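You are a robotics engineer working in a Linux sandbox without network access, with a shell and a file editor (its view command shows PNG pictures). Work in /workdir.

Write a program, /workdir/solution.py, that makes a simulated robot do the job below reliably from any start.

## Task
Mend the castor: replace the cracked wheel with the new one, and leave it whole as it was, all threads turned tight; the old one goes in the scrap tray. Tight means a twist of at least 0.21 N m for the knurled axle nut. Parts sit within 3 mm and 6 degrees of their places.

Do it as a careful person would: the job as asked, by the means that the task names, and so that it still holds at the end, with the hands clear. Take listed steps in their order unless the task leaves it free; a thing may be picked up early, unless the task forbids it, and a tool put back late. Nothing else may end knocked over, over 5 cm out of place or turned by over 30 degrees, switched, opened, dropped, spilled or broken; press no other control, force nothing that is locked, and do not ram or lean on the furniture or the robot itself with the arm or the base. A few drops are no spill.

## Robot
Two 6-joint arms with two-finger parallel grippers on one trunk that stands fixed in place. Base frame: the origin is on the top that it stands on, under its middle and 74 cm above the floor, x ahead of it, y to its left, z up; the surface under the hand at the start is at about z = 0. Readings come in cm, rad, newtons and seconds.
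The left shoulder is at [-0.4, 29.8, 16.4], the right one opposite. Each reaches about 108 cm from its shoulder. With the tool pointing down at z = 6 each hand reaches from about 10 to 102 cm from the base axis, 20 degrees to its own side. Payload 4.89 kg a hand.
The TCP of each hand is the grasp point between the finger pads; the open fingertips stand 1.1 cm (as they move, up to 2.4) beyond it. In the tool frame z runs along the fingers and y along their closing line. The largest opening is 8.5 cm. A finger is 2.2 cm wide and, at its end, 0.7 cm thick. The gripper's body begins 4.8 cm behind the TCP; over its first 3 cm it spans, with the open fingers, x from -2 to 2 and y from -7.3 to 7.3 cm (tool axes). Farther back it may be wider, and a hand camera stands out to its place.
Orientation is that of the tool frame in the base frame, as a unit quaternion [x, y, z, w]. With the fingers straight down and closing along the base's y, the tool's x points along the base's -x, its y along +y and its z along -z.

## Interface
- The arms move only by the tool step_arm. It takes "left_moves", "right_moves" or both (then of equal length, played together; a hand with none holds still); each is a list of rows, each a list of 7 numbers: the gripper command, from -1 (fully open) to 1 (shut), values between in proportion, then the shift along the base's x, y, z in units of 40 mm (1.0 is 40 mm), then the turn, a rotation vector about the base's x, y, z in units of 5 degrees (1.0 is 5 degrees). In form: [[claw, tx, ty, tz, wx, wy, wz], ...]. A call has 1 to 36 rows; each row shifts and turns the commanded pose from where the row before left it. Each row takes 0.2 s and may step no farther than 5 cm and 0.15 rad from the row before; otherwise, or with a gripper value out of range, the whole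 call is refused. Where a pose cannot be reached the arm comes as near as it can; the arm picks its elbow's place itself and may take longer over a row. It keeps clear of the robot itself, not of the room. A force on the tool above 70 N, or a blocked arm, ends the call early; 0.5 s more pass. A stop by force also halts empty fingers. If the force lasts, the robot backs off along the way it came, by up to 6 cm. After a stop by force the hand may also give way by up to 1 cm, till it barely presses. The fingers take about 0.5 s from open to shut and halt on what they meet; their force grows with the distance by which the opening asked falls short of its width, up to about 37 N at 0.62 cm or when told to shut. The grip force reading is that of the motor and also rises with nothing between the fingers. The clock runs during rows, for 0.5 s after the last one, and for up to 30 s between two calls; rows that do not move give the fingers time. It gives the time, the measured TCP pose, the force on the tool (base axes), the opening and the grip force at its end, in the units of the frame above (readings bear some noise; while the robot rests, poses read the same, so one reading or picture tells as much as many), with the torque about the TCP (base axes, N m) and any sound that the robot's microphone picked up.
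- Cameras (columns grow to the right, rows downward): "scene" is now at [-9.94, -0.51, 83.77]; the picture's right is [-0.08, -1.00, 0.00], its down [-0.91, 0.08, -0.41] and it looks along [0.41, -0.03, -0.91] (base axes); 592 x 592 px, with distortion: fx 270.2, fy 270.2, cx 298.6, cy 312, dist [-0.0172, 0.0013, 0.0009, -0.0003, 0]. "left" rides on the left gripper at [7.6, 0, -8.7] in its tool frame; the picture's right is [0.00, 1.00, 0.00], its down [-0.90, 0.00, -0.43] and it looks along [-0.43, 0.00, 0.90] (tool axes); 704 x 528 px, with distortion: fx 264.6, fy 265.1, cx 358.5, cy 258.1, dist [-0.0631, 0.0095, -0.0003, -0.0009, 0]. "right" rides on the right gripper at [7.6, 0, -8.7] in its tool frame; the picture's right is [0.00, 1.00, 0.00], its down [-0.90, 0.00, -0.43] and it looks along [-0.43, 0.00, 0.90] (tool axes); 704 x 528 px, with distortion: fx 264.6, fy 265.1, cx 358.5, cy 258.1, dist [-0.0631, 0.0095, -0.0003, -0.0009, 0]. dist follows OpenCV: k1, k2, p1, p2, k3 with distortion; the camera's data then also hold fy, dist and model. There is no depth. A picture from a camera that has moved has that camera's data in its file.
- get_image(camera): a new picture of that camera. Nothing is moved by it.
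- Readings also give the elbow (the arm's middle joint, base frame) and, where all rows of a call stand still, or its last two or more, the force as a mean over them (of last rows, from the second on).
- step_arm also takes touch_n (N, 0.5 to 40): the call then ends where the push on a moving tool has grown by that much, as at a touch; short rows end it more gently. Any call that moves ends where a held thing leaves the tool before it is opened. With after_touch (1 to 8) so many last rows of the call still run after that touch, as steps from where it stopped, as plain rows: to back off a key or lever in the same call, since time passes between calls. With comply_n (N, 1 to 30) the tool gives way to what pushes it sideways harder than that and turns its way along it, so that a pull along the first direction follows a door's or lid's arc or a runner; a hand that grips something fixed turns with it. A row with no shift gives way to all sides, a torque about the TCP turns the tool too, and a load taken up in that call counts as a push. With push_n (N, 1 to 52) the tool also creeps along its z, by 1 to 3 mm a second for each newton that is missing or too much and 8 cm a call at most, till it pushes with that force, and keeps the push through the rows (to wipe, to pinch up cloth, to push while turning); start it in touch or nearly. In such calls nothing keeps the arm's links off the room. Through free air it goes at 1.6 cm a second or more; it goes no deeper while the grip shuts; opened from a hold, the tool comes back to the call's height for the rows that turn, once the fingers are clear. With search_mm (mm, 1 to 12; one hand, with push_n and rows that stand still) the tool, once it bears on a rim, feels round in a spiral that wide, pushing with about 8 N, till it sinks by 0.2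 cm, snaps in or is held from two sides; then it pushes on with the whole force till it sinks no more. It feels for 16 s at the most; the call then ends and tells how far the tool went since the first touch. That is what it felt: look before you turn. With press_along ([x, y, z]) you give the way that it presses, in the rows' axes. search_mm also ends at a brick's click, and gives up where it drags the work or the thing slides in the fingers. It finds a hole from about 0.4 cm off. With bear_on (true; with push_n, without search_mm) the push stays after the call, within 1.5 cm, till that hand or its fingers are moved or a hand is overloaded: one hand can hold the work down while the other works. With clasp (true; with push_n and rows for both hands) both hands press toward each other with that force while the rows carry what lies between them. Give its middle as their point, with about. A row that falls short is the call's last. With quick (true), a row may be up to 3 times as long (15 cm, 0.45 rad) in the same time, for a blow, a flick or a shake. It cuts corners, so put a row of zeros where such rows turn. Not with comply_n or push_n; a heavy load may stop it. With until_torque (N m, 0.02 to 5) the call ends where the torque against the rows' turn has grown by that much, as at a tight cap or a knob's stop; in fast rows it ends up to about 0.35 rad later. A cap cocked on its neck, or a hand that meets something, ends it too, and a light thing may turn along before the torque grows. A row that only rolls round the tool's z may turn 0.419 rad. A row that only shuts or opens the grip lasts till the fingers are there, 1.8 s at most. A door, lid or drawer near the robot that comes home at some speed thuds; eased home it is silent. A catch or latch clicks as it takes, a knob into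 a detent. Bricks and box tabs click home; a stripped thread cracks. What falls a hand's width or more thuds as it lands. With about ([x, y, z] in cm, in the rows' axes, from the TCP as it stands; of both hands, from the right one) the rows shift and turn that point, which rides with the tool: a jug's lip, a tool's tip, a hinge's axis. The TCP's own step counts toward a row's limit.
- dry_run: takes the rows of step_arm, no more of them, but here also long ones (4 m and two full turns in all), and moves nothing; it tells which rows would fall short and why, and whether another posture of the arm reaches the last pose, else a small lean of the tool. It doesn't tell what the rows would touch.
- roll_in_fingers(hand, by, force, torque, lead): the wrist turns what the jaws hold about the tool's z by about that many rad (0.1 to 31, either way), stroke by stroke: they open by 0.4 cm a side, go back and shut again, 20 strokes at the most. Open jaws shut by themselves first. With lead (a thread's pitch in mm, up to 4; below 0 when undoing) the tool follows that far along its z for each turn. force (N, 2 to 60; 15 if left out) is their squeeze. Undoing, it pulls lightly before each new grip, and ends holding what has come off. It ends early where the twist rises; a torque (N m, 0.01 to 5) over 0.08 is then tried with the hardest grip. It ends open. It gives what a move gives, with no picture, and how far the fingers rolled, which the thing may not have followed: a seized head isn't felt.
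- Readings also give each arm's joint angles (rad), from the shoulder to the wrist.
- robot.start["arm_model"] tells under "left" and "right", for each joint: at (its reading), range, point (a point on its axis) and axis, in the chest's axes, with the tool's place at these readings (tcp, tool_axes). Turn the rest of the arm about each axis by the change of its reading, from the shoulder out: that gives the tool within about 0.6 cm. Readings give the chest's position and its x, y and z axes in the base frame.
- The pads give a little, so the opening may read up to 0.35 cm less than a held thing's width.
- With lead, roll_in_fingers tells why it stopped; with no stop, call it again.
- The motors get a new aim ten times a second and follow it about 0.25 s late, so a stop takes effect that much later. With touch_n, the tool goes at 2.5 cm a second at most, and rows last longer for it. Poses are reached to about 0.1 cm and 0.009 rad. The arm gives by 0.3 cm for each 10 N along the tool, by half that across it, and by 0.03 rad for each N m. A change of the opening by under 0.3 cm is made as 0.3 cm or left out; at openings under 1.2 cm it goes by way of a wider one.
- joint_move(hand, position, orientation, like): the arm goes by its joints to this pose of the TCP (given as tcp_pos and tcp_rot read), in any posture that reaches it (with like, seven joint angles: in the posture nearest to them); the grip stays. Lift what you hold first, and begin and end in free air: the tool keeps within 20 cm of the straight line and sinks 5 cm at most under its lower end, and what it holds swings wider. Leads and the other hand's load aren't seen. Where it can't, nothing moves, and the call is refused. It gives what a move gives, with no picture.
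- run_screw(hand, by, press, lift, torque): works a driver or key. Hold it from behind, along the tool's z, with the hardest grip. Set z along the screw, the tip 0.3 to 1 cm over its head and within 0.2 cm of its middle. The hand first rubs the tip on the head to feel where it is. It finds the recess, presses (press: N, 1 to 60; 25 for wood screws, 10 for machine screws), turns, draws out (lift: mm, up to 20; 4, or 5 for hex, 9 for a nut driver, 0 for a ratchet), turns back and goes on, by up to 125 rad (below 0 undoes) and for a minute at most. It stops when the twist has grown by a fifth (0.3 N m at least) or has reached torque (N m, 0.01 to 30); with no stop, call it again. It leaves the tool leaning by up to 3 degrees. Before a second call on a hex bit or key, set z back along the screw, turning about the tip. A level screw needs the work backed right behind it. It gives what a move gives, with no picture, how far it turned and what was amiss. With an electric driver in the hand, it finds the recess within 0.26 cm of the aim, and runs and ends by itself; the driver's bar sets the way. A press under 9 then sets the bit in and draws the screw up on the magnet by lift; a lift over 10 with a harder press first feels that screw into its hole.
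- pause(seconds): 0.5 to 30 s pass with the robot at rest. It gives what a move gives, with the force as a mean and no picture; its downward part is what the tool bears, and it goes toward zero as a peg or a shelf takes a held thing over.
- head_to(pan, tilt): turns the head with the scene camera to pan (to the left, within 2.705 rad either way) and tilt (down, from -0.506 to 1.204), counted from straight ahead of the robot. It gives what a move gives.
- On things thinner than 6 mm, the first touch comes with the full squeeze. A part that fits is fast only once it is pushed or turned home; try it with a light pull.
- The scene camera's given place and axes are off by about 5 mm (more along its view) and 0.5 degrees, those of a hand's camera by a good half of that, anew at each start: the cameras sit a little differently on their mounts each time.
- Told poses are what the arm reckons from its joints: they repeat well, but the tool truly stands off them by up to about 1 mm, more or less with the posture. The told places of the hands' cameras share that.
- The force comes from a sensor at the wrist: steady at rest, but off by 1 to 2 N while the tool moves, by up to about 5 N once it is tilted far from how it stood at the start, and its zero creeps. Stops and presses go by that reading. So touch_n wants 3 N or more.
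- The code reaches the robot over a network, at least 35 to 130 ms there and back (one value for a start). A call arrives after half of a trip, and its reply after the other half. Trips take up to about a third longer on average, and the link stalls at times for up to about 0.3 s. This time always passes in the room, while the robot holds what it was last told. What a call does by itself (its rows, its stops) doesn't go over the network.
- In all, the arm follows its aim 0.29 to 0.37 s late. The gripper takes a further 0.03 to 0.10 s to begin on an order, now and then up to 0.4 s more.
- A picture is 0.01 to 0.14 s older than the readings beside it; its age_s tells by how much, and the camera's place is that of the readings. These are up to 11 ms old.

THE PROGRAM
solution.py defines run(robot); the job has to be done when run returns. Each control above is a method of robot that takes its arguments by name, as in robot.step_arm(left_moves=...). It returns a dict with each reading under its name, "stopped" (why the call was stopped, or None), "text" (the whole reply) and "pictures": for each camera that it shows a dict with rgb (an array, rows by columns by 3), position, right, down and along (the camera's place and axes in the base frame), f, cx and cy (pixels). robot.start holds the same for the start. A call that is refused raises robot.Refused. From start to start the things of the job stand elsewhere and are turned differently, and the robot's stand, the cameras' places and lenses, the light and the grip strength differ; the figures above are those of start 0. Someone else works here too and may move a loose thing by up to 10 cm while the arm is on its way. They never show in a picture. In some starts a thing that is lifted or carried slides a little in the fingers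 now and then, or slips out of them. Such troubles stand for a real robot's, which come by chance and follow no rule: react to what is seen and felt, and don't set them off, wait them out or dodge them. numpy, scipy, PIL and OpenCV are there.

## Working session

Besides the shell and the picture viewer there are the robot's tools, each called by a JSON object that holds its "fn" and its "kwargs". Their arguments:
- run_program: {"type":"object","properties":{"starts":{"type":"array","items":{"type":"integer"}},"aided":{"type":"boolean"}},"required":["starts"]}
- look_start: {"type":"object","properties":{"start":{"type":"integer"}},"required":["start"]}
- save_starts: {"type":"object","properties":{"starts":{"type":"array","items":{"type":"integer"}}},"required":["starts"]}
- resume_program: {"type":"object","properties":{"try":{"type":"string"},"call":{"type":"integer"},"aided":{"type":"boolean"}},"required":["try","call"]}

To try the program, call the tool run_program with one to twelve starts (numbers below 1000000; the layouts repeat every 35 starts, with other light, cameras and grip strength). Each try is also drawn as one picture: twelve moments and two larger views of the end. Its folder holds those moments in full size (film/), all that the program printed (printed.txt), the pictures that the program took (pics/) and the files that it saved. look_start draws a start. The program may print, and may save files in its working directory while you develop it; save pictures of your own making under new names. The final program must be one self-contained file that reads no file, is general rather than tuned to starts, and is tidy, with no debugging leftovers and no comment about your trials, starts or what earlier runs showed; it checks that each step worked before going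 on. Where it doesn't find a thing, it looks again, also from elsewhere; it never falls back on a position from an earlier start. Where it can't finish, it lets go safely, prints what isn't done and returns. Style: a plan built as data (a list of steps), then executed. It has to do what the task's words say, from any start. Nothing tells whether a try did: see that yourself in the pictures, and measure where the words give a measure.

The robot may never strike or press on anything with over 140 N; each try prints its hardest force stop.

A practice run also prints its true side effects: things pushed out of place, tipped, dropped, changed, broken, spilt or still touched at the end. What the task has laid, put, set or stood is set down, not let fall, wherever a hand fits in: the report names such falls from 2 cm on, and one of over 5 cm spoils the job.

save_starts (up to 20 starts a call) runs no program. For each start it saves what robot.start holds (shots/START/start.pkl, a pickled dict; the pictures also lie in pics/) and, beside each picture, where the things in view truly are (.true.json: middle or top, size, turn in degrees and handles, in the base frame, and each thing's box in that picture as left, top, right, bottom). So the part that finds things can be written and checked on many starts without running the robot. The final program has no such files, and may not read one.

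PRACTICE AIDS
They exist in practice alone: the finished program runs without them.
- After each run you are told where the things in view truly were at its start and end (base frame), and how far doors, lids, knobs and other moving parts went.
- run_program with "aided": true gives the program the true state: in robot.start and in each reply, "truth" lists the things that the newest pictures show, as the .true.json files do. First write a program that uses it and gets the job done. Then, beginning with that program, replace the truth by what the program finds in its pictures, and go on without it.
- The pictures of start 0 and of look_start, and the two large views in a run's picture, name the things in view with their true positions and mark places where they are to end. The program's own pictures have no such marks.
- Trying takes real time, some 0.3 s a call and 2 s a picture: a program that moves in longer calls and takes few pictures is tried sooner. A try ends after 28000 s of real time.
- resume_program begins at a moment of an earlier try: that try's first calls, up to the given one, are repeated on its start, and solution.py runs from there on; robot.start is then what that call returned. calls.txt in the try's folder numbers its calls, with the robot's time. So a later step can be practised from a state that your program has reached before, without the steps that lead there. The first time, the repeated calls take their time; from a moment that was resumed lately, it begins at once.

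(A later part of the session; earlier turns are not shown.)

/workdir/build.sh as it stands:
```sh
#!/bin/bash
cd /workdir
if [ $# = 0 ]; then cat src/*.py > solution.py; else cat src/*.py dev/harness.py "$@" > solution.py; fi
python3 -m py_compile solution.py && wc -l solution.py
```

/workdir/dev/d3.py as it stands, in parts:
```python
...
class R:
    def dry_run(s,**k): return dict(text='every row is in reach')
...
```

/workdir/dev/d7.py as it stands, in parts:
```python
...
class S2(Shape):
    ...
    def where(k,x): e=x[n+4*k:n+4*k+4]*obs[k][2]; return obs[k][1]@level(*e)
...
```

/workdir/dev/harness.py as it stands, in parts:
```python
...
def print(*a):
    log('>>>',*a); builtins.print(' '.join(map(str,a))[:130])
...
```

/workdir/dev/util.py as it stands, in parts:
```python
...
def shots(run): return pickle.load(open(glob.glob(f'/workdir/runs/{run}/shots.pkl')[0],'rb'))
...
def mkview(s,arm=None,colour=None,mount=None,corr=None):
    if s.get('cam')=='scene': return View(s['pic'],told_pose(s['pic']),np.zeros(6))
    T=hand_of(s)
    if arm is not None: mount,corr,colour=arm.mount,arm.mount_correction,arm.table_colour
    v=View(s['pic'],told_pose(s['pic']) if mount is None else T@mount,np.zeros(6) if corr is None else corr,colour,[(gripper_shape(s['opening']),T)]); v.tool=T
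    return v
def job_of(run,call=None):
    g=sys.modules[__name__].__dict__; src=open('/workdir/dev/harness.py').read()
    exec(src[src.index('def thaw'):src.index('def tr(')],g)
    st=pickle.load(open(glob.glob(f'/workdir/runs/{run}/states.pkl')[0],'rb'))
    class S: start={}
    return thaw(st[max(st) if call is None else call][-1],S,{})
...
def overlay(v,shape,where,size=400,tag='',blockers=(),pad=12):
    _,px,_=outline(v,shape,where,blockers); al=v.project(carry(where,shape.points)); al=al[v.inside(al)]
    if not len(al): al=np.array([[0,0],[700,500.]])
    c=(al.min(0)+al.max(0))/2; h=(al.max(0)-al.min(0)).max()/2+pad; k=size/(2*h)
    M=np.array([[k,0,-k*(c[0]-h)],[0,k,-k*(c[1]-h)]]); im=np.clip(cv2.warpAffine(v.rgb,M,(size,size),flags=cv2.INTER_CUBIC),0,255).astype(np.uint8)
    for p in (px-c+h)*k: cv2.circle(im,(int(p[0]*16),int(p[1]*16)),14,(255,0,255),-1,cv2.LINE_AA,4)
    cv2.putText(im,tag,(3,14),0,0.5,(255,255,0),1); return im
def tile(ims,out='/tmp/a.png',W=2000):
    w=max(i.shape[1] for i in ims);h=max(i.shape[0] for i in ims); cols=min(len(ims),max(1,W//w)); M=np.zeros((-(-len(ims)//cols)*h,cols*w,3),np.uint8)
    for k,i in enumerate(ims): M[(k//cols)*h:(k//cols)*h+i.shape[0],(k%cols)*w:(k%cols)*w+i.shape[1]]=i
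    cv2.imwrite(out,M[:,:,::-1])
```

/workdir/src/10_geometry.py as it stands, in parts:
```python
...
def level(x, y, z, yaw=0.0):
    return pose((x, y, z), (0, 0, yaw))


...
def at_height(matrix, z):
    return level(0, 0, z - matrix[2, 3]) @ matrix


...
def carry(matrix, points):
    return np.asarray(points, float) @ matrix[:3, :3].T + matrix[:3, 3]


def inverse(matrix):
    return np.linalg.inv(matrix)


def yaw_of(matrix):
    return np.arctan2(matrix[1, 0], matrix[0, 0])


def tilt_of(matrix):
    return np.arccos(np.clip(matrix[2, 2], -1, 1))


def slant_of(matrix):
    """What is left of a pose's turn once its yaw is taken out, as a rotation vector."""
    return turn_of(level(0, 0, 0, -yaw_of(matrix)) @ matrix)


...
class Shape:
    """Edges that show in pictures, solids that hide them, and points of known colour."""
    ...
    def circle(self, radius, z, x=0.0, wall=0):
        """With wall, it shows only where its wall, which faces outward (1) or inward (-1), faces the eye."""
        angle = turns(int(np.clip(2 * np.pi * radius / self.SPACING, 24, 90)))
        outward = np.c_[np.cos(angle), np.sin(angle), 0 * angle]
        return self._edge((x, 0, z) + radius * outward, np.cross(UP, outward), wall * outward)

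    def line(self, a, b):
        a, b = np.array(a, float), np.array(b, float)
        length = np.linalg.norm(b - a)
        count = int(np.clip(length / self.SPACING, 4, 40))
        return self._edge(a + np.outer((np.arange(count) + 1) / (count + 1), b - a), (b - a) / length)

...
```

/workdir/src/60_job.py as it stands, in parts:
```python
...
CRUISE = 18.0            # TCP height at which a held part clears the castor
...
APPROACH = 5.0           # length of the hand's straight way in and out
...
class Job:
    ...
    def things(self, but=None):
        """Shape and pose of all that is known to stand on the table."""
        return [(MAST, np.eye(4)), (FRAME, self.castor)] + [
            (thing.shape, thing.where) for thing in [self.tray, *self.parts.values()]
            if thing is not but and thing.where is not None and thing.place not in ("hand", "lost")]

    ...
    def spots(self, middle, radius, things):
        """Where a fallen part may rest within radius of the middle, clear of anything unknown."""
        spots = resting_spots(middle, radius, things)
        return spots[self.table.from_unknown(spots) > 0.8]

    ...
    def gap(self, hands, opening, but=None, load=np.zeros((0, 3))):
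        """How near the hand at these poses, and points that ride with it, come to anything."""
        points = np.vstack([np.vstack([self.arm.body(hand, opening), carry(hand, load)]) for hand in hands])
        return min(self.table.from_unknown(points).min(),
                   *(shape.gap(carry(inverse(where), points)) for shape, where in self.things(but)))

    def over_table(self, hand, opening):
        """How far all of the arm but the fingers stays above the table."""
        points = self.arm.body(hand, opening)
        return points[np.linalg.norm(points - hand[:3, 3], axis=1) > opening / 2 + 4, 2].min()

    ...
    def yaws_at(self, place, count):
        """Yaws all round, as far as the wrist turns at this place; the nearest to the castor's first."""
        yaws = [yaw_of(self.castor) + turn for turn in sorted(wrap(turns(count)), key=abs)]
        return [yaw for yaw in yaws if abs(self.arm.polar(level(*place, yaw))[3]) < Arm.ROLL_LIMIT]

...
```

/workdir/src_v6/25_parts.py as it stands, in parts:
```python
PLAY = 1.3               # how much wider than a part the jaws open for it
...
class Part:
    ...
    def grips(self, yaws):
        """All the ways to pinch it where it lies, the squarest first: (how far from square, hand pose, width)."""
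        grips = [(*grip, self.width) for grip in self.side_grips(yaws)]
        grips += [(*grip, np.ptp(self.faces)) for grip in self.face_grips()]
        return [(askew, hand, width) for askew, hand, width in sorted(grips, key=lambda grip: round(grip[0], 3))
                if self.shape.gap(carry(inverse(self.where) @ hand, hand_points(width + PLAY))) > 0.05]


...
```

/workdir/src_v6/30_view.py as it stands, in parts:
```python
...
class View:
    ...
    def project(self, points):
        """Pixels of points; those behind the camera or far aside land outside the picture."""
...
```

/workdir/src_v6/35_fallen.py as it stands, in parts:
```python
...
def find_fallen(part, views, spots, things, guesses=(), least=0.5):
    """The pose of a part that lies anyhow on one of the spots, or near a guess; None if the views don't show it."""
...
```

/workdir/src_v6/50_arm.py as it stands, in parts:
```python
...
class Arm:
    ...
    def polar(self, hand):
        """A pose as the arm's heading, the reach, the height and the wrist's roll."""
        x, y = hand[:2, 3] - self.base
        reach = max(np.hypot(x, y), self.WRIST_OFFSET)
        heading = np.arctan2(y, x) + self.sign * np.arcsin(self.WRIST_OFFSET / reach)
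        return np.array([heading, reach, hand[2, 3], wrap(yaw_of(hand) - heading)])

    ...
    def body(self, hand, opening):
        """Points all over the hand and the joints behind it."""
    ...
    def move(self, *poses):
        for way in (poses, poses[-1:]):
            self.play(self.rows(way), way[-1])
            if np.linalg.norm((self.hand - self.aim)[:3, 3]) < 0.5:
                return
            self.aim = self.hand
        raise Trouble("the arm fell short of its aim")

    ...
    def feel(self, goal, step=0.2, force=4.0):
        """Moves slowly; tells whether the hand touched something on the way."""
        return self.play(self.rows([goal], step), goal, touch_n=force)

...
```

```bash
cd /workdir; grep -nE "STATE|GRIP|>>>" runs/033_start103/log.txt | cut -c1-200 | head -60; awk '/STEP 12/{f=1} f' runs/033_start103/log.txt | grep -vE "^     (align|colours|search)" | cut -c1-200 | head -70
```

```text
1:STATE STEP 0 find the castor after call 0
6:STATE STEP 1 park the other arm after call 5
8:STATE STEP 2 find the new wheel and the scrap tray after call 6
28:STATE STEP 3 measure the castor after call 10
38:STATE STEP 4 take off the nut after call 22
136:STATE STEP 5 take off the washer after call 107
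161:>>> Trouble in the step 'take off the washer': stopped in row 3 (right hand): the held thing left the tool; the commanded pose is now the measured one
162:STATE recover after call 127
165:STATE inspect after call 130
215:>>> inspect washer table [24.2  0.9  0.2] 0 true ([24.2, 0.9, 0.3], 0)
216:STATE STEP 6 take off the fork plate after call 142
247:STATE inspect after call 168
297:>>> inspect fork plate table [ 56.7 -30.3   0.7] 0 true ([56.7, -30.3, 0.8], 0)
298:STATE STEP 7 take off the thread guard after call 180
329:STATE STEP 8 take off the outer wheel after call 205
360:STATE STEP 9 take off the brake block after call 230
391:STATE STEP 10 put the cracked wheel in the scrap tray after call 255
433:STATE STEP 11 fit the new wheel after call 280
434:     GRIP [ 40.873 -31.287   4.368] yaw 0.79 slant [ 0.  0. -0.] width 3.78 0.2s
490:STATE STEP 12 fit the brake block after call 313
491:     GRIP [ 15.088 -13.951   2.685] yaw 0.79 slant [0. 0. 0.] width 4.2 0.1s
519:>>> Trouble in the step 'fit the brake block': the brake block isn't where it was
520:STATE recover after call 321
523:STATE inspect after call 324
573:>>> inspect brake block table [23.7 -5.6  1. ] 0 true ([23.7, -5.6, 1.0], 0)
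574:     GRIP [19.98  -9.295  2.941] yaw 0.78 slant [-0.  -0.4 -0. ] width 4.2 0.7s
608:>>> Trouble in the step 'fit the brake block': the fingers met something above the brake block
609:STATE recover after call 350
612:STATE inspect after call 353
662:>>> inspect brake block table [23.7 -5.7  1. ] 0 true ([23.7, -5.6, 1.0], 0)
663:>>> Trouble in the step 'fit the brake block': the hand can't get at the brake block
664:STATE recover after call 365
666:STATE inspect after call 367
716:>>> inspect brake block astray [23.7 -5.6  1. ] 180 true ([23.7, -5.6, 1.0], 0)
717:>>> Trouble in the step 'fit the brake block': the hand can't get at the brake block
718:STATE recover after call 379
720:STATE inspect after call 381
770:>>> inspect brake block astray [23.7 -5.6  1. ] 180 true ([23.7, -5.6, 1.0], 0)
771:>>> Trouble in the step 'fit the brake block': the hand can't get at the brake block
772:STATE recover after call 393
774:STATE inspect after call 395
824:>>> inspect brake block table [23.7 -5.7  1. ] 0 true ([23.7, -5.6, 1.0], 0)
825:     GRIP [20.003 -9.337  2.941] yaw 0.79 slant [-0.  -0.4 -0. ] width 4.2 0.8s
859:>>> Trouble in the step 'fit the brake block': the fingers met something above the brake block
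860:STATE recover after call 421
863:STATE inspect after call 424
913:>>> inspect brake block astray [23.7 -5.6  1. ] 180 true ([23.7, -5.6, 1.0], 0)
914:>>> Trouble in the step 'fit the brake block': the hand can't get at the brake block
915:STATE recover after call 436
917:STATE inspect after call 438
967:>>> inspect brake block astray [23.7 -5.6  1. ] 180 true ([23.7, -5.6, 1.0], 0)
968:>>> Trouble in the step 'fit the brake block': the hand can't get at the brake block
969:STATE recover after call 450
971:STATE inspect after call 452
1021:>>> inspect brake block table [23.7 -5.7  1. ] 0 true ([23.7, -5.6, 1.0], 0)
1022:     GRIP [19.99  -9.332  2.941] yaw 0.78 slant [-0.  -0.4  0. ] width 4.2 0.8s
1056:>>> Trouble in the step 'fit the brake block': the fingers met something above the brake block
1057:STATE recover after call 478
1060:STATE inspect after call 481
1110:>>> inspect brake block astray [23.7 -5.6  1. ] 180 true ([23.7, -5.6, 1.0], 0)
STATE STEP 12 fit the brake block after call 313
     GRIP [ 15.088 -13.951   2.685] yaw 0.79 slant [0. 0. 0.] width 4.2 0.1s
  #315 t511 r2  [28.28, -15.57, 18.02] y0.789 t0.003 F [-0.7, -0.2, -0.3] Tz -0.02 o 5.53  
  #316 t513 r5  [15.07, -14.01, 18.0] y0.789 t0.000 F [-0.1, -0.6, 0.0] Tz 0.01 o 5.53  
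  #318 image right (shot 46)
  #319 t516 r3  [15.04, -13.99, 6.73] y0.789 t0.004 F [-0.6, -0.2, 0.0] Tz 0.02 o 5.53  
  #321 image right (shot 47)
>>> Trouble in the step 'fit the brake block': the brake block isn't where it was
STATE recover after call 321
  #323 t524 r23 {'touch_n': 12} [15.01, -14.01, 17.95] y0.789 t0.003 F [-0.1, -0.3, -0.2] Tz -0.01 o 5.53  
  #324 t526 r2  [15.01, -14.0, 17.94] y0.789 t0.003 F [-0.5, -0.6, -0.3] Tz 0.0 o 8.52  
STATE inspect after call 324
  #326 t531 r24  [17.56, -11.34, 17.95] y-2.013 t0.004 F [-0.1, -0.3, 0.1] Tz 0.0 o 8.52  
  #328 image right (shot 48)
  #330 t537 r18  [17.54, -11.33, 17.91] y0.090 t0.004 F [-0.9, -0.6, -0.1] Tz 0.0 o 8.52  
  #332 image right (shot 49)
  #334 t542 r18  [17.53, -11.32, 17.94] y2.188 t0.002 F [-0.2, -0.9, 0.1] Tz -0.01 o 8.52  
  #336 image right (shot 50)
     TRUTH brake block [23.7, -5.6, 1.0] yaw -45.0 tilt 0 [0.0, 2.0]
>>> inspect brake block table [23.7 -5.6  1. ] 0 true ([23.7, -5.6, 1.0], 0)
     GRIP [19.98  -9.295  2.941] yaw 0.78 slant [-0.  -0.4 -0. ] width 4.2 0.7s
  #338 t561 r2  [17.53, -11.32, 17.94] y2.187 t0.002 F [0.1, -1.3, -0.3] Tz 0.0 o 5.53  
  #339 t564 r12  [18.61, -10.67, 17.93] y0.777 t0.404 F [-0.2, -0.6, -0.8] Tz 0.06 o 5.53  
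  #341 image right (shot 51)
  #342 t568 r3  [18.86, -10.45, 6.67] y0.776 t0.403 F [-0.5, -0.5, 0.5] Tz 0.05 o 5.53  
  #344 image right (shot 52)
  #345 t570 r1  [19.27, -10.06, 5.29] y0.787 t0.403 F [-0.8, -1.2, 0.9] Tz 0.07 o 5.53  
  #346 t571 r1  [19.46, -9.85, 5.65] y0.786 t0.405 F [-0.3, -1.5, -0.2] Tz 0.09 o 5.53  
  #347 t572 r1  [19.46, -9.85, 5.34] y0.786 t0.404 F [-0.6, -0.9, -0.2] Tz 0.07 o 5.53  
  #348 t573 r1  [19.47, -9.87, 5.03] y0.786 t0.405 F [-0.5, -1.0, 0.5] Tz 0.06 o 5.53  
  #349 t574 r1  [19.36, -9.85, 4.76] y0.786 t0.404 F [0.0, -0.3, -0.3] Tz 0.06 o 5.53  
  #350 t576 r7 {'touch_n': 4.0} [19.87, -9.44, 3.26] y0.786 t0.405 F [-0.3, -1.4, 0.0] Tz 0.09 o 5.53  
>>> Trouble in the step 'fit the brake block': the fingers met something above the brake block
STATE recover after call 350
  #352 t584 r30 {'touch_n': 12} [19.85, -9.49, 17.95] y0.786 t0.404 F [-0.4, -0.6, -1.2] Tz 0.05 o 5.53  
  #353 t585 r2  [19.85, -9.48, 17.95] y0.789 t0.399 F [-0.2, -1.2, -0.7] Tz 0.07 o 8.52  
STATE inspect after call 353
  #355 t590 r18  [22.91, -6.4, 17.97] y2.883 t0.010 F [-0.1, -1.5, 0.3] Tz 0.02 o 8.52  
  #357 image right (shot 53)
  #359 t596 r18  [22.9, -6.43, 17.93] y0.780 t0.008 F [-0.4, -1.0, 0.4] Tz 0.02 o 8.52  
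  #361 image right (shot 54)
  #363 t601 r18  [22.91, -6.39, 17.95] y-1.314 t0.010 F [-0.5, -0.4, 0.5] Tz 0.0 o 8.52  
  #365 image right (shot 55)
     TRUTH brake block [23.7, -5.6, 1.0] yaw -45.0 tilt 0 [0.0, 2.0]
>>> inspect brake block table [23.7 -5.7  1. ] 0 true ([23.7, -5.6, 1.0], 0)
>>> Trouble in the step 'fit the brake block': the hand can't get at the brake block
STATE recover after call 365
  #367 t620 r2  [22.91, -6.39, 17.95] y-1.313 t0.010 F [-0.1, -0.8, 0.4] Tz 0.0 o 8.52  
STATE inspect after call 367
  #369 t622 r6  [22.91, -6.35, 18.04] y-0.618 t0.007 F [0.1, -0.5, 0.3] Tz 0.01 o 8.52  
  #371 image right (shot 56)
  #373 t628 r18  [22.91, -6.36, 17.99] y1.479 t0.008 F [-0.2, -0.5, 0.3] Tz 0.0 o 8.52  
  #375 image right (shot 57)
  #377 t634 r18  [22.94, -6.36, 18.01] y-2.706 t0.006 F [-0.4, -0.7, -0.5] Tz 0.01 o 8.52  
  #379 image right (shot 58)
     TRUTH brake block [23.7, -5.6, 1.0] yaw -45.0 tilt 0 [0.0, 2.0]
>>> inspect brake block astray [23.7 -5.6  1. ] 180 true ([23.7, -5.6, 1.0], 0)
>>> Trouble in the step 'fit the brake block': the hand can't get at the brake block
STATE recover after call 379
  #381 t654 r2  [22.94, -6.36, 18.01] y-2.706 t0.006 F [-0.3, -1.0, 0.0] Tz 0.01 o 8.52  
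STATE inspect after call 381
  #383 t657 r12  [22.93, -6.38, 18.01] y2.186 t0.002 F [-0.4, -0.5, -0.3] Tz 0.01 o 8.52  
  #385 image right (shot 59)
  #387 t662 r18  [22.92, -6.38, 18.04] y0.084 t0.003 F [-0.4, -1.2, 0.2] Tz 0.01 o 8.52  
  #389 image right (shot 60)
  #391 t668 r18  [22.92, -6.4, 18.06] y-2.014 t0.000 F [-0.4, -0.5, -0.3] Tz 0.01 o 8.52  
  #393 image right (shot 61)
     TRUTH brake block [23.7, -5.6, 1.0] yaw -45.0 tilt 0 [0.0, 2.0]
>>> inspect brake block astray [23.7 -5.6  1. ] 180 true ([23.7, -5.6, 1.0], 0)
>>> Trouble in the step 'fit the brake block': the hand can't get at the brake block
```

```bash
cd /workdir && ls runs/033_start103; sed -n '345,353p' runs/033_start103/calls.txt | cut -c1-400; grep -n "touch_n': 4.0" runs/033_start103/log.txt | tail -4 | cut -c1-200; python3 - <<'EOF'
import pickle
s=pickle.load(open('/workdir/shots/0/start.pkl','rb'))
m=s['arm_model']['right']
for k,v in m.items(): print(k,v)
EOF
```

```text
calls.txt
film
film.png
log.txt
pics
printed.txt
shots.pkl
solution.py
states.pkl
345 570.3 s step_arm
346 571.2 s step_arm
347 572.2 s step_arm
348 573.1 s step_arm
349 574.0 s step_arm
350 576.2 s step_arm
351 577.2 s pause
352 584.0 s step_arm
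353 585.3 s step_arm
461:  #294 t480 r4 {'touch_n': 4.0} [40.67, -30.84, 4.38] y0.789 t0.002 F [0.1, -0.5, 0.3] Tz 0.01 o 5.12  
607:  #350 t576 r7 {'touch_n': 4.0} [19.87, -9.44, 3.26] y0.786 t0.405 F [-0.3, -1.4, 0.0] Tz 0.09 o 5.53  
858:  #421 t737 r7 {'touch_n': 4.0} [19.41, -9.91, 4.84] y0.788 t0.399 F [-0.3, -1.1, 0.0] Tz 0.09 o 5.53  
1055:  #478 t862 r7 {'touch_n': 4.0} [19.7, -9.56, 3.73] y0.792 t0.402 F [0.4, -1.1, 0.7] Tz 0.12 o 5.53  
at [-0.3824, -0.3187, 0.0, 1.88391, 1.56312, 1.56905, -0.3817]
range [[-2.96706, 2.96706], [-1.65806, 1.95477], [0.0, 0.0], [0.03491, 2.86234], [-1.15192, 4.76475], [-2.96706, 2.96706], [-3.05433, 3.05433]]
point [[6.0, -42.0, 0.0], [11.15, -29.2, 0.0], [11.15, -29.2, 0.0], [-6.09, -36.38, 40.36], [30.28, -51.01, 40.58], [35.02, -39.22, 40.58], [44.28, -42.93, 30.56]]
axis [[0.0, 0.0, 1.0], [0.3731, 0.9278, 0.0], [0.0, 0.0, 0.0], [0.3731, 0.9278, 0.0], [-0.3731, -0.9278, 0.0], [-0.9278, 0.3731, 0.0023], [-0.0014, 0.0025, -1.0]]
slides [False, False, False, False, False, False, False]
tcp [44.26, -42.9, 16.35]
tool_axes [[-1.0, 0.0006, 0.0014], [0.0006, 1.0, 0.0025], [-0.0014, 0.0025, -1.0]]
```

```bash
cd /workdir && awk '/STEP 5/{f=1} f' runs/033_start112/log.txt | grep -vE "^     (align|colours|search)" | cut -c1-190 | head -64; grep -n "shot" runs/033_start112/log.txt | sed -n '8,40p' | awk '{printf "%s %s | ",$2,$6}'
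```

```text
STATE STEP 5 take off the washer after call 107
  #108 t182 l2  [43.05, 23.92, 18.02] y-0.789 t0.002 F [-0.4, 0.4, -0.4] Tz -0.01 o 3.97  
  #109 t187 l20  [26.83, 14.08, 17.99] y0.784 t0.004 F [-0.6, 0.4, 0.5] Tz 0.01 o 4.0  
  #110 t188 l1  [26.87, 14.07, 14.34] y0.781 t0.004 F [-0.7, 0.4, 0.4] Tz 0.02 o 3.97  
  #111 t189 l1  [26.89, 14.09, 14.04] y0.781 t0.004 F [-0.1, 0.3, 0.7] Tz 0.03 o 3.97  
  #112 t190 l1  [26.87, 14.09, 13.72] y0.781 t0.004 F [-0.6, 0.5, 0.9] Tz 0.03 o 3.97  
  #113 t191 l1  [26.87, 14.07, 13.42] y0.781 t0.004 F [-0.2, 0.4, 0.6] Tz 0.03 o 3.97  
  #114 t194 l14 {'touch_n': 4.0} [26.93, 14.04, 12.39] y0.781 t0.004 F [-0.2, 0.7, 1.2] Tz 0.02 o 4.0 the force on the tool changed by as much 
  #115 t195 l1  [26.91, 14.03, 12.59] y0.781 t0.004 F [-0.6, 0.3, 0.3] Tz 0.01 o 4.0  
  #116 t197 l2  [26.92, 14.03, 12.59] y0.781 t0.004 F [-0.6, -0.1, 0.9] Tz 0.01 o 2.57  
  #117 t198 l5 {'touch_n': 15} [26.89, 14.04, 14.9] y0.781 t0.004 F [-0.1, 0.5, -0.1] Tz 0.0 o 2.57  
  #118 t200 l1  [26.89, 14.06, 18.02] y0.781 t0.004 F [-0.4, 0.3, 0.3] Tz 0.0 o 0.0 the held thing left the tool; the comman 
>>> Trouble in the step 'take off the washer': stopped in row 1 (left hand): the held thing left the tool; the commanded pose is now the measured one
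STATE recover after call 118
  #120 t202 l2  [26.89, 14.06, 18.01] y0.781 t0.004 F [-0.4, 0.5, 0.3] Tz 0.0 o 8.49  
STATE inspect after call 120
  #122 t204 l6  [26.87, 14.12, 18.01] y1.565 t0.004 F [-0.4, 0.3, 0.0] Tz 0.0 o 8.49  
  #124 image left (shot 13)
  #126 t210 l18  [26.86, 14.09, 18.03] y-0.538 t0.002 F [-0.4, 0.7, 0.4] Tz 0.01 o 8.49  
  #128 image left (shot 14)
  #130 t216 l18  [26.84, 14.07, 18.05] y-2.634 t0.002 F [0.1, 0.8, 0.8] Tz 0.01 o 8.49  
  #132 image left (shot 15)
     TRUTH thick washer [1.8, 15.9, 0.3] yaw -164.0 tilt 0 [0.0, 0.5]
>>> inspect washer lost [26.8 14.1 15.8] 0 true ([1.8, 15.9, 0.3], 0)
  #134 t230 l18  [27.0, 13.96, 32.07] y-0.532 t0.004 F [-0.2, 0.3, 0.7] Tz 0.0 o 8.49  
  #136 image left (shot 16)
STATE inspect after call 136
  #138 t238 l12  [20.16, 8.13, 17.96] y-2.199 t0.002 F [-0.2, 0.5, 0.5] Tz 0.02 o 8.49  
  #140 image left (shot 17)
  #142 t244 l18  [20.2, 8.12, 18.01] y-0.100 t0.002 F [-0.6, 0.4, 0.5] Tz 0.01 o 8.49  
  #144 image left (shot 18)
  #146 t249 l18  [20.19, 8.11, 17.95] y2.000 t0.003 F [-0.5, -0.5, 0.8] Tz 0.0 o 8.49  
  #148 image left (shot 19)
     TRUTH thick washer [1.8, 15.9, 0.3] yaw -164.0 tilt 0 [0.0, 0.5]
>>> inspect washer astray [17.3  4.3  2.5] 5 true ([1.8, 15.9, 0.3], 0)
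     GRIP [17.404  4.432  4.786] yaw -1.96 slant [ 0.    -0.068 -0.   ] width 2.65 0.8s
  #150 t261 l2  [20.17, 8.12, 18.08] y1.997 t0.002 F [-0.5, 0.1, 0.5] Tz 0.01 o 3.91  
  #151 t269 l36  [17.51, 4.61, 18.04] y-1.961 t0.069 F [-0.5, 0.7, 1.2] Tz 0.02 o 3.91  
  #152 t273 l17 {'touch_n': 4.0} [17.53, 4.65, 9.88] y-1.961 t0.072 F [-0.7, 0.4, 1.0] Tz 0.04 o 3.91  
  #153 t281 l36 {'touch_n': 4.0} [17.51, 4.26, 6.26] y-1.961 t0.072 F [-0.5, 0.5, 1.0] Tz 0.03 o 3.91  
  #154 t285 l18 {'touch_n': 4.0} [17.55, 4.14, 5.03] y-1.959 t0.072 F [-0.5, 0.3, 1.1] Tz 0.04 o 3.91 the force on the tool changed by as much 
  #155 t286 l1  [17.55, 4.16, 5.25] y-1.961 t0.072 F [-0.8, 0.9, 0.5] Tz 0.02 o 3.91  
  #156 t287 l2  [17.55, 4.16, 5.28] y-1.961 t0.072 F [-0.7, 0.9, 1.4] Tz 0.03 o 0.0  
  #157 t288 l2  [17.55, 4.16, 5.27] y-1.961 t0.072 F [-0.9, 0.5, 0.7] Tz 0.02 o 4.0  
>>> Trouble in the step 'take off the washer': the jaws didn't shut on the washer
STATE recover after call 157
  #159 t296 l26 {'touch_n': 12} [17.54, 4.19, 18.01] y-1.961 t0.072 F [-0.7, 0.5, 0.4] Tz 0.01 o 4.0  
  #160 t297 l2  [17.54, 4.19, 17.99] y-1.961 t0.072 F [-0.7, 0.7, 0.4] Tz 0.0 o 8.53  
STATE inspect after call 160
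  #162 t301 l15  [17.4, 4.36, 17.98] y2.551 t0.007 F [-0.7, 0.3, 0.7] Tz -0.01 o 8.53  
  #164 image left (shot 20)
  #166 t307 l18  [17.39, 4.31, 18.0] y-1.636 t0.004 F [-0.1, 0.3, 1.1] Tz 0.01 o 8.53  
  #168 image left (shot 21)
  #170 t312 l18  [17.38, 4.32, 18.0] y0.464 t0.004 F [-0.5, 0.5, 0.8] Tz 0.0 o 8.53  
  #172 image left (shot 22)
     TRUTH thick washer [1.8, 15.9, 0.3] yaw -164.0 tilt 0 [0.0, 0.5]
>>> inspect washer astray [18.   3.9  2.5] 0 true ([1.8, 15.9, 0.3], 0)
     GRIP [17.983  3.95   4.737] yaw -1.37 slant [0. 0. 0.] width 2.65 0.5s
  #174 t323 l2  [17.38, 4.32, 18.0] y0.460 t0.003 F [-0.6, 0.6, 0.9] Tz 0.0 o 4.0  
  #175 t327 l15  [17.95, 4.0, 17.95] y-1.374 t0.006 F [-0.9, 0.4, 0.7] Tz 0.01 o 4.0  
  #176 t331 l17 {'touch_n': 4.0} [17.96, 3.99, 9.66] y-1.374 t0.006 F [-0.4, 0.2, 0.8] Tz 0.02 o 4.0  
  #177 t339 l36 {'touch_n': 4.0} [17.97, 3.94, 6.07] y-1.374 t0.006 F [-0.5, 0.6, 1.2] Tz 0.0 o 4.0  
  #178 t344 l19 {'touch_n': 4.0} [17.95, 3.97, 4.15] y-1.374 t0.006 F [-0.5, 0.6, 1.3] Tz 0.01 o 4.0  
  #179 t345 l2  [17.95, 3.97, 4.16] y-1.374 t0.006 F [-0.7, 0.3, 1.7] Tz 0.01 o 3.69  
#19 7) | #22 8) | #94 9) | #98 10) | #100 11) | #107 12) | #124 13) | #128 14) | #132 15) | #136 16) | #140 17) | #144 18) | #148 19) | #164 20) | #168 21) | #172 22) | #187 23) | #191 24) | #195 25) | #210 26) | #214 27) | #218 28) | #234 29) | #238 30) | #242 31) | #248 32) | #252 33) | #256 34) | #260 35) | #264 36) | #268 37) | #272 38) | #287 39) | 
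```

```bash
cd /workdir && cat > dev/r.py <<'EOF'
def run(robot):
    import builtins
    a=Arm.__new__(Arm); a.robot,a.side,a.sign,a.state,a.claw=robot,'right',-1,robot.start,1-5.5/4.25
    a.aim=a.hand
    builtins.print(robot.start['right_joint angles'])
    goal=a.aim@level(0,0,-2.0)
    rows=a.rows([goal],0.3)
    builtins.print(robot.dry_run(right_moves=rows)['text'][:600])
    L=robot.step_arm(right_moves=rows,touch_n=4.0)
    builtins.print(L['text'][:1500], goal[:3,3])
EOF
./build.sh dev/r.py
```

```text
1794 solution.py
```

{"fn": "resume_program", "kwargs": {"try": "033_start103", "call": 349}}

```text
start 103: the program ran to its end; ended at 576 s after 2 calls; force stops 0; side effects: none; picture: runs/034_start103/film.png
truly, at the start (base frame, cm): new wheel middle [40.6, -30.9, 1.4], turned 101.0 degrees; brake block middle [29.1, -14.7, 6.0], turned -45.0 degrees; outer wheel middle [28.3, -15.6, 7.7], turned -45.0 degrees; thread guard middle [28.3, -15.6, 8.8], turned -45.0 degrees; fork plate middle [31.0, -12.8, 10.2], turned -45.0 degrees; thick washer middle [28.3, -15.6, 10.4], turned -45.0 degrees; knurled axle nut middle [28.3, -15.6, 11.4], turned -45.0 degrees; cracked wheel middle [28.3, -15.6, 4.3], turned -45.0 degrees; scrap tray top [8.1, 13.1, 0.4], turned -45.0 degrees; leaflet middle [52.0, 4.3, 13.3], turned -43.0 degrees
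truly, at the end (base frame, cm): new wheel middle [28.3, -15.5, 4.3], turned 101.0 degrees; brake block middle [23.7, -5.6, 1.0], turned -45.0 degrees; outer wheel middle [57.0, -46.0, 1.4], turned -49.0 degrees; thread guard middle [43.0, -43.9, 0.5], turned -45.0 degrees; fork plate middle [56.7, -30.3, 0.8], turned -45.0 degrees; thick washer middle [24.2, 0.9, 0.3], turned 44.0 degrees; knurled axle nut middle [47.0, -22.1, 0.8], turned 41.0 degrees; cracked wheel middle [8.3, 13.3, 1.8], turned -75.0 degrees; scrap tray top [8.1, 13.1, 0.4], turned -45.0 degrees; scrap tray middle [8.1, 13.1, 2.0], turned -45.0 degrees; leaflet middle [52.0, 4.3, 13.3], turned -43.0 degrees
[0.78, -0.065, 0.0, 2.782, 3.122, 1.569, -0.007]
every row is in reach
t: 576.2
left_tcp_pos: [26.46, 1.88, 91.99]
left_tcp_rot: [0.276, 0.651, -0.275, 0.651]
left_ft_force: [0.5, -2.3, 1.9]
left_torque: [0.2, 0.17, 0.12]
left_opening: 8.52
left_grip_force: 0.1
left_joint angles: [0.791, -0.279, 0.0, 1.166, 2.456, 1.56, -0.002]
left_elbow: [-2.7, 49.8, 57.3]
right_tcp_pos: [19.83, -9.48, 3.25]
right_tcp_rot: [-0.375, 0.905, 0.077, 0.185]
right_ft_force: [-0.3, -0.4, 0.3]
right_torque: [0.03, -0.03, 0.05]
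right_opening: 5.53
right_grip_force: 0.0
right_joint angles: [0.777, 0.042, 0.0, 2.784, 3.231, 1.567, -0.009]
right_elbow: [6.8, -40.19, 58.89]
right joints allow a turn about the tool's z of: [0.0, -2.967]
chest position: [-0.01, -0.0, 16.39]
chest axes: [[1.0, 0.0, 0.0], [0.0, 1.0, 0.0], [0.0, 0.0, 1.0]]
head pan, tilt: [-0.023, 1.204] [19.924 -9.294  2.931]
```

```bash
cd /workdir && cat > dev/r.py <<'EOF'
def run(robot):
    import builtins
    a=Arm.__new__(Arm); a.robot,a.side,a.sign,a.state,a.claw=robot,'right',-1,robot.start,1-5.5/4.25
    a.aim=a.hand
    goal=a.aim@level(0,0,-2.0)
    for k in range(3):
        a.feel(goal,0.3); builtins.print(a.hand[:3,3],a.state['right_joint angles'],a.state['t']); a.aim=a.hand
    a.feel(goal@level(0,0,2),0.3); builtins.print(a.hand[:3,3]); a.aim=a.hand
    a.move(goal); builtins.print('plain',a.hand[:3,3],a.state['right_joint angles'],goal[:3,3])
EOF
./build.sh dev/r.py
cat > dev/x2.py <<'EOF'
import sys; sys.path.insert(0,'/workdir/dev')
import util; from util import *
job=job_of('033_start103',350); part=job.parts['brake block']; print(part.where[:3,3],yaw_of(part.where))
for askew,hand,w in part.grips(job.yaws_at(part.where[:3,3],32)):
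    way_in = [hand @ level(0, 0, back) for back in (APPROACH, APPROACH / 2, 0.3)]
    way_in += [at_height(way_in[0], z) for z in np.arange(CRUISE, way_in[0][2, 3], -3.0)]
    pts=np.vstack([job.arm.body(h,w+PLAY) for h in way_in])
    g=[round(float(min(s.gap(carry(inverse(wh),pts)),9)),1) for s,wh in job.things(part)]
    print(f'{askew:.2f} yaw {yaw_of(hand):.2f} lean {slant_of(hand)[1]:.2f} roll {job.arm.polar(hand)[3]:.2f} over {job.over_table(hand,w+PLAY):.1f}',g)
print([n for n,p in job.parts.items() if p is not part])
S=shots('033_start103'); ims=[]
for i in (47,51,52,54,57,58):
    v=mkview(S[i],job.arm); ims.append(overlay(v,Shape().line((-5,0,0),(-4.99,0,0)).line((7,0,0),(7.01,0,0)).line((0,-2.3,0),(0,-2.31,0)),part.where if i!=47 else level(17.6,-11.4,0,0.79),500,str(i)))
tile(ims,W=1500)
EOF
python3 dev/x2.py
```

```text
1793 solution.py
[22.878 -6.438  0.   ] 0.7884594469896598
0.00 yaw 0.79 lean 0.00 roll 0.01 over 5.1 [5.5, 2.1, 9.0, 9.0, 9.0, 9.0, 9.0, 9.0, 9.0, 0.0]
0.00 yaw -2.35 lean 0.00 roll -3.14 over 5.1 [5.5, 2.1, 9.0, 9.0, 9.0, 9.0, 9.0, 9.0, 9.0, 0.0]
0.16 yaw 0.79 lean 0.20 roll 0.01 over 4.9 [6.3, 2.1, 9.0, 9.0, 9.0, 9.0, 9.0, 9.0, 9.0, 0.0]
0.16 yaw -2.35 lean 0.20 roll -3.14 over 4.9 [5.1, 2.3, 9.0, 9.0, 9.0, 9.0, 9.0, 9.0, 9.0, 0.0]
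0.20 yaw 0.79 lean -0.20 roll 0.01 over 4.9 [5.1, 2.3, 9.0, 9.0, 9.0, 9.0, 9.0, 9.0, 9.0, 0.0]
0.20 yaw -2.35 lean -0.20 roll -3.14 over 4.9 [6.3, 2.1, 9.0, 9.0, 9.0, 9.0, 9.0, 9.0, 9.0, 0.0]
0.32 yaw 0.79 lean 0.40 roll 0.01 over 4.4 [6.9, 2.1, 9.0, 9.0, 9.0, 9.0, 9.0, 9.0, 9.0, 0.0]
0.32 yaw -2.35 lean 0.40 roll -3.14 over 4.4 [5.1, 2.5, 9.0, 9.0, 9.0, 9.0, 9.0, 9.0, 9.0, 0.0]
0.40 yaw 0.79 lean -0.40 roll 0.01 over 4.4 [5.1, 2.5, 9.0, 9.0, 9.0, 9.0, 9.0, 9.0, 9.0, 0.0]
0.40 yaw -2.35 lean -0.40 roll -3.14 over 4.4 [6.9, 2.1, 9.0, 9.0, 9.0, 9.0, 9.0, 9.0, 9.0, 0.0]
0.48 yaw 0.79 lean 0.60 roll 0.01 over 3.8 [7.6, 1.4, 8.9, 9.0, 9.0, 9.0, 9.0, 9.0, 9.0, 0.0]
0.48 yaw -2.35 lean 0.60 roll -3.14 over 3.8 [5.1, 2.6, 9.0, 9.0, 9.0, 9.0, 9.0, 9.0, 9.0, 0.0]
0.60 yaw 0.79 lean -0.60 roll 0.01 over 3.8 [5.1, 2.6, 9.0, 9.0, 9.0, 9.0, 9.0, 9.0, 9.0, 0.0]
0.60 yaw -2.35 lean -0.60 roll -3.14 over 3.8 [7.6, 1.4, 8.9, 9.0, 9.0, 9.0, 9.0, 9.0, 9.0, 0.0]
0.64 yaw 0.79 lean 0.80 roll 0.01 over 3.0 [8.4, 0.0, 8.9, 9.0, 9.0, 9.0, 9.0, 9.0, 9.0, 0.0]
0.64 yaw -2.35 lean 0.80 roll -3.14 over 3.0 [5.1, 2.7, 9.0, 9.0, 9.0, 9.0, 9.0, 9.0, 9.0, 0.0]
0.80 yaw 0.79 lean 1.00 roll 0.01 over 2.2 [9.0, 0.0, 8.9, 9.0, 9.0, 9.0, 9.0, 9.0, 9.0, 0.0]
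0.80 yaw -2.35 lean 1.00 roll -3.14 over 2.2 [5.3, 2.9, 9.0, 9.0, 9.0, 9.0, 9.0, 9.0, 9.0, 0.2]
0.85 yaw 0.79 lean -0.85 roll 0.01 over 1.5 [5.1, 2.8, 9.0, 9.0, 9.0, 9.0, 9.0, 9.0, 9.0, 0.0]
0.85 yaw -2.35 lean -0.85 roll -3.14 over 1.5 [8.6, 0.0, 8.9, 9.0, 9.0, 9.0, 9.0, 9.0, 9.0, 0.0]
['cracked wheel', 'outer wheel', 'thread guard', 'fork plate', 'washer', 'nut', 'new wheel']
```

{"fn": "resume_program", "kwargs": {"try": "033_start103", "call": 349}}

```text
start 103: the program ran to its end; ended at 581 s after 5 calls; force stops 0; side effects: none; picture: runs/035_start103/film.png
truly, at the start (base frame, cm): new wheel middle [40.6, -30.9, 1.4], turned 101.0 degrees; brake block middle [29.1, -14.7, 6.0], turned -45.0 degrees; outer wheel middle [28.3, -15.6, 7.7], turned -45.0 degrees; thread guard middle [28.3, -15.6, 8.8], turned -45.0 degrees; fork plate middle [31.0, -12.8, 10.2], turned -45.0 degrees; thick washer middle [28.3, -15.6, 10.4], turned -45.0 degrees; knurled axle nut middle [28.3, -15.6, 11.4], turned -45.0 degrees; cracked wheel middle [28.3, -15.6, 4.3], turned -45.0 degrees; scrap tray top [8.1, 13.1, 0.4], turned -45.0 degrees; leaflet middle [52.0, 4.3, 13.3], turned -43.0 degrees
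truly, at the end (base frame, cm): new wheel middle [28.3, -15.5, 4.3], turned 101.0 degrees; brake block middle [23.7, -5.6, 1.0], turned -45.0 degrees; outer wheel middle [57.0, -46.0, 1.4], turned -49.0 degrees; thread guard middle [43.0, -43.9, 0.5], turned -45.0 degrees; fork plate middle [56.7, -30.3, 0.8], turned -45.0 degrees; thick washer middle [24.2, 0.9, 0.3], turned 44.0 degrees; knurled axle nut middle [47.0, -22.1, 0.8], turned 41.0 degrees; cracked wheel middle [8.3, 13.3, 1.8], turned -75.0 degrees; scrap tray top [8.1, 13.1, 0.4], turned -45.0 degrees; scrap tray middle [8.1, 13.1, 2.0], turned -45.0 degrees; leaflet middle [52.0, 4.3, 13.3], turned -43.0 degrees
[19.82 -9.43  3.3 ] [0.778, 0.04, 0.0, 2.782, 3.227, 1.567, -0.007] 576.2
[19.93 -9.33  2.95] [0.785, 0.063, 0.0, 2.777, 3.236, 1.576, -0.003] 577.3
[19.93 -9.33  2.96] [0.785, 0.063, 0.0, 2.777, 3.236, 1.576, -0.003] 578.2
[19.94 -9.33  3.04]
plain [19.93 -9.33  3.04] [0.785, 0.058, 0.0, 2.775, 3.229, 1.576, -0.003] [19.924 -9.294  2.931]
```

View /tmp/a.png

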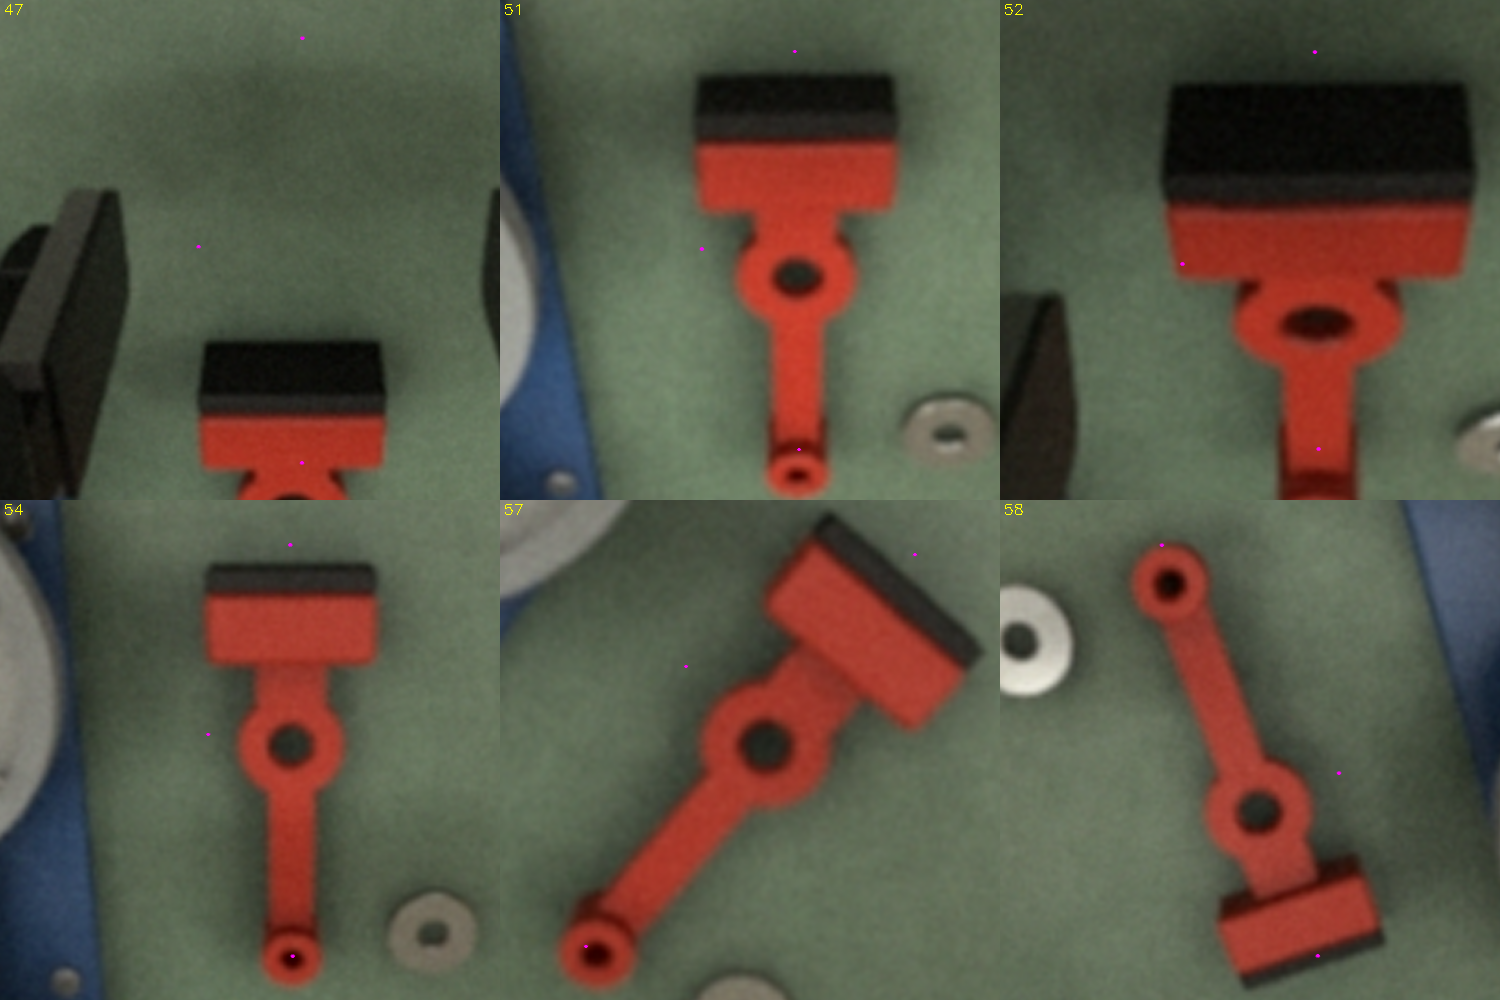

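```bash
cd /workdir && cat > dev/x2.py <<'EOF'
import sys; sys.path.insert(0,'/workdir/dev')
import util; from util import *
job=job_of('033_start112',120); part=job.parts['washer']
S=shots('033_start112'); ims=[]
for i in (16,32,18):
    v=mkview(S[i],job.arm); im=np.clip(v.rgb,0,255).astype(np.uint8).copy()
    p=v.project(np.array([[1.8,15.9,0.3]]))[0]; cv2.circle(im,(int(p[0]),int(p[1])),22,(255,0,255),1); ims.append(im); print(i,p,v.tool[:3,3])
    if i!=18:
        r=find_fallen(part,[v],job.spots(part.where,45.0,[]),job.things(),least=0.4); print(None if r is None else (r[:3,3],tilt_of(r)))
tile(ims[:2],W=1500)
EOF
python3 dev/x2.py
```

```text
16 [262.607  -2.078] [26.99 13.96 32.06]
(array([20.204,  8.2  ,  1.291]), np.float64(1.3889566182847721))
32 [615.383 262.159] [31.34  8.42 17.99]
(array([ 1.898, 15.91 ,  0.002]), np.float64(0.0))
18 [434.992 -31.709] [20.2   8.13 18.01]
```

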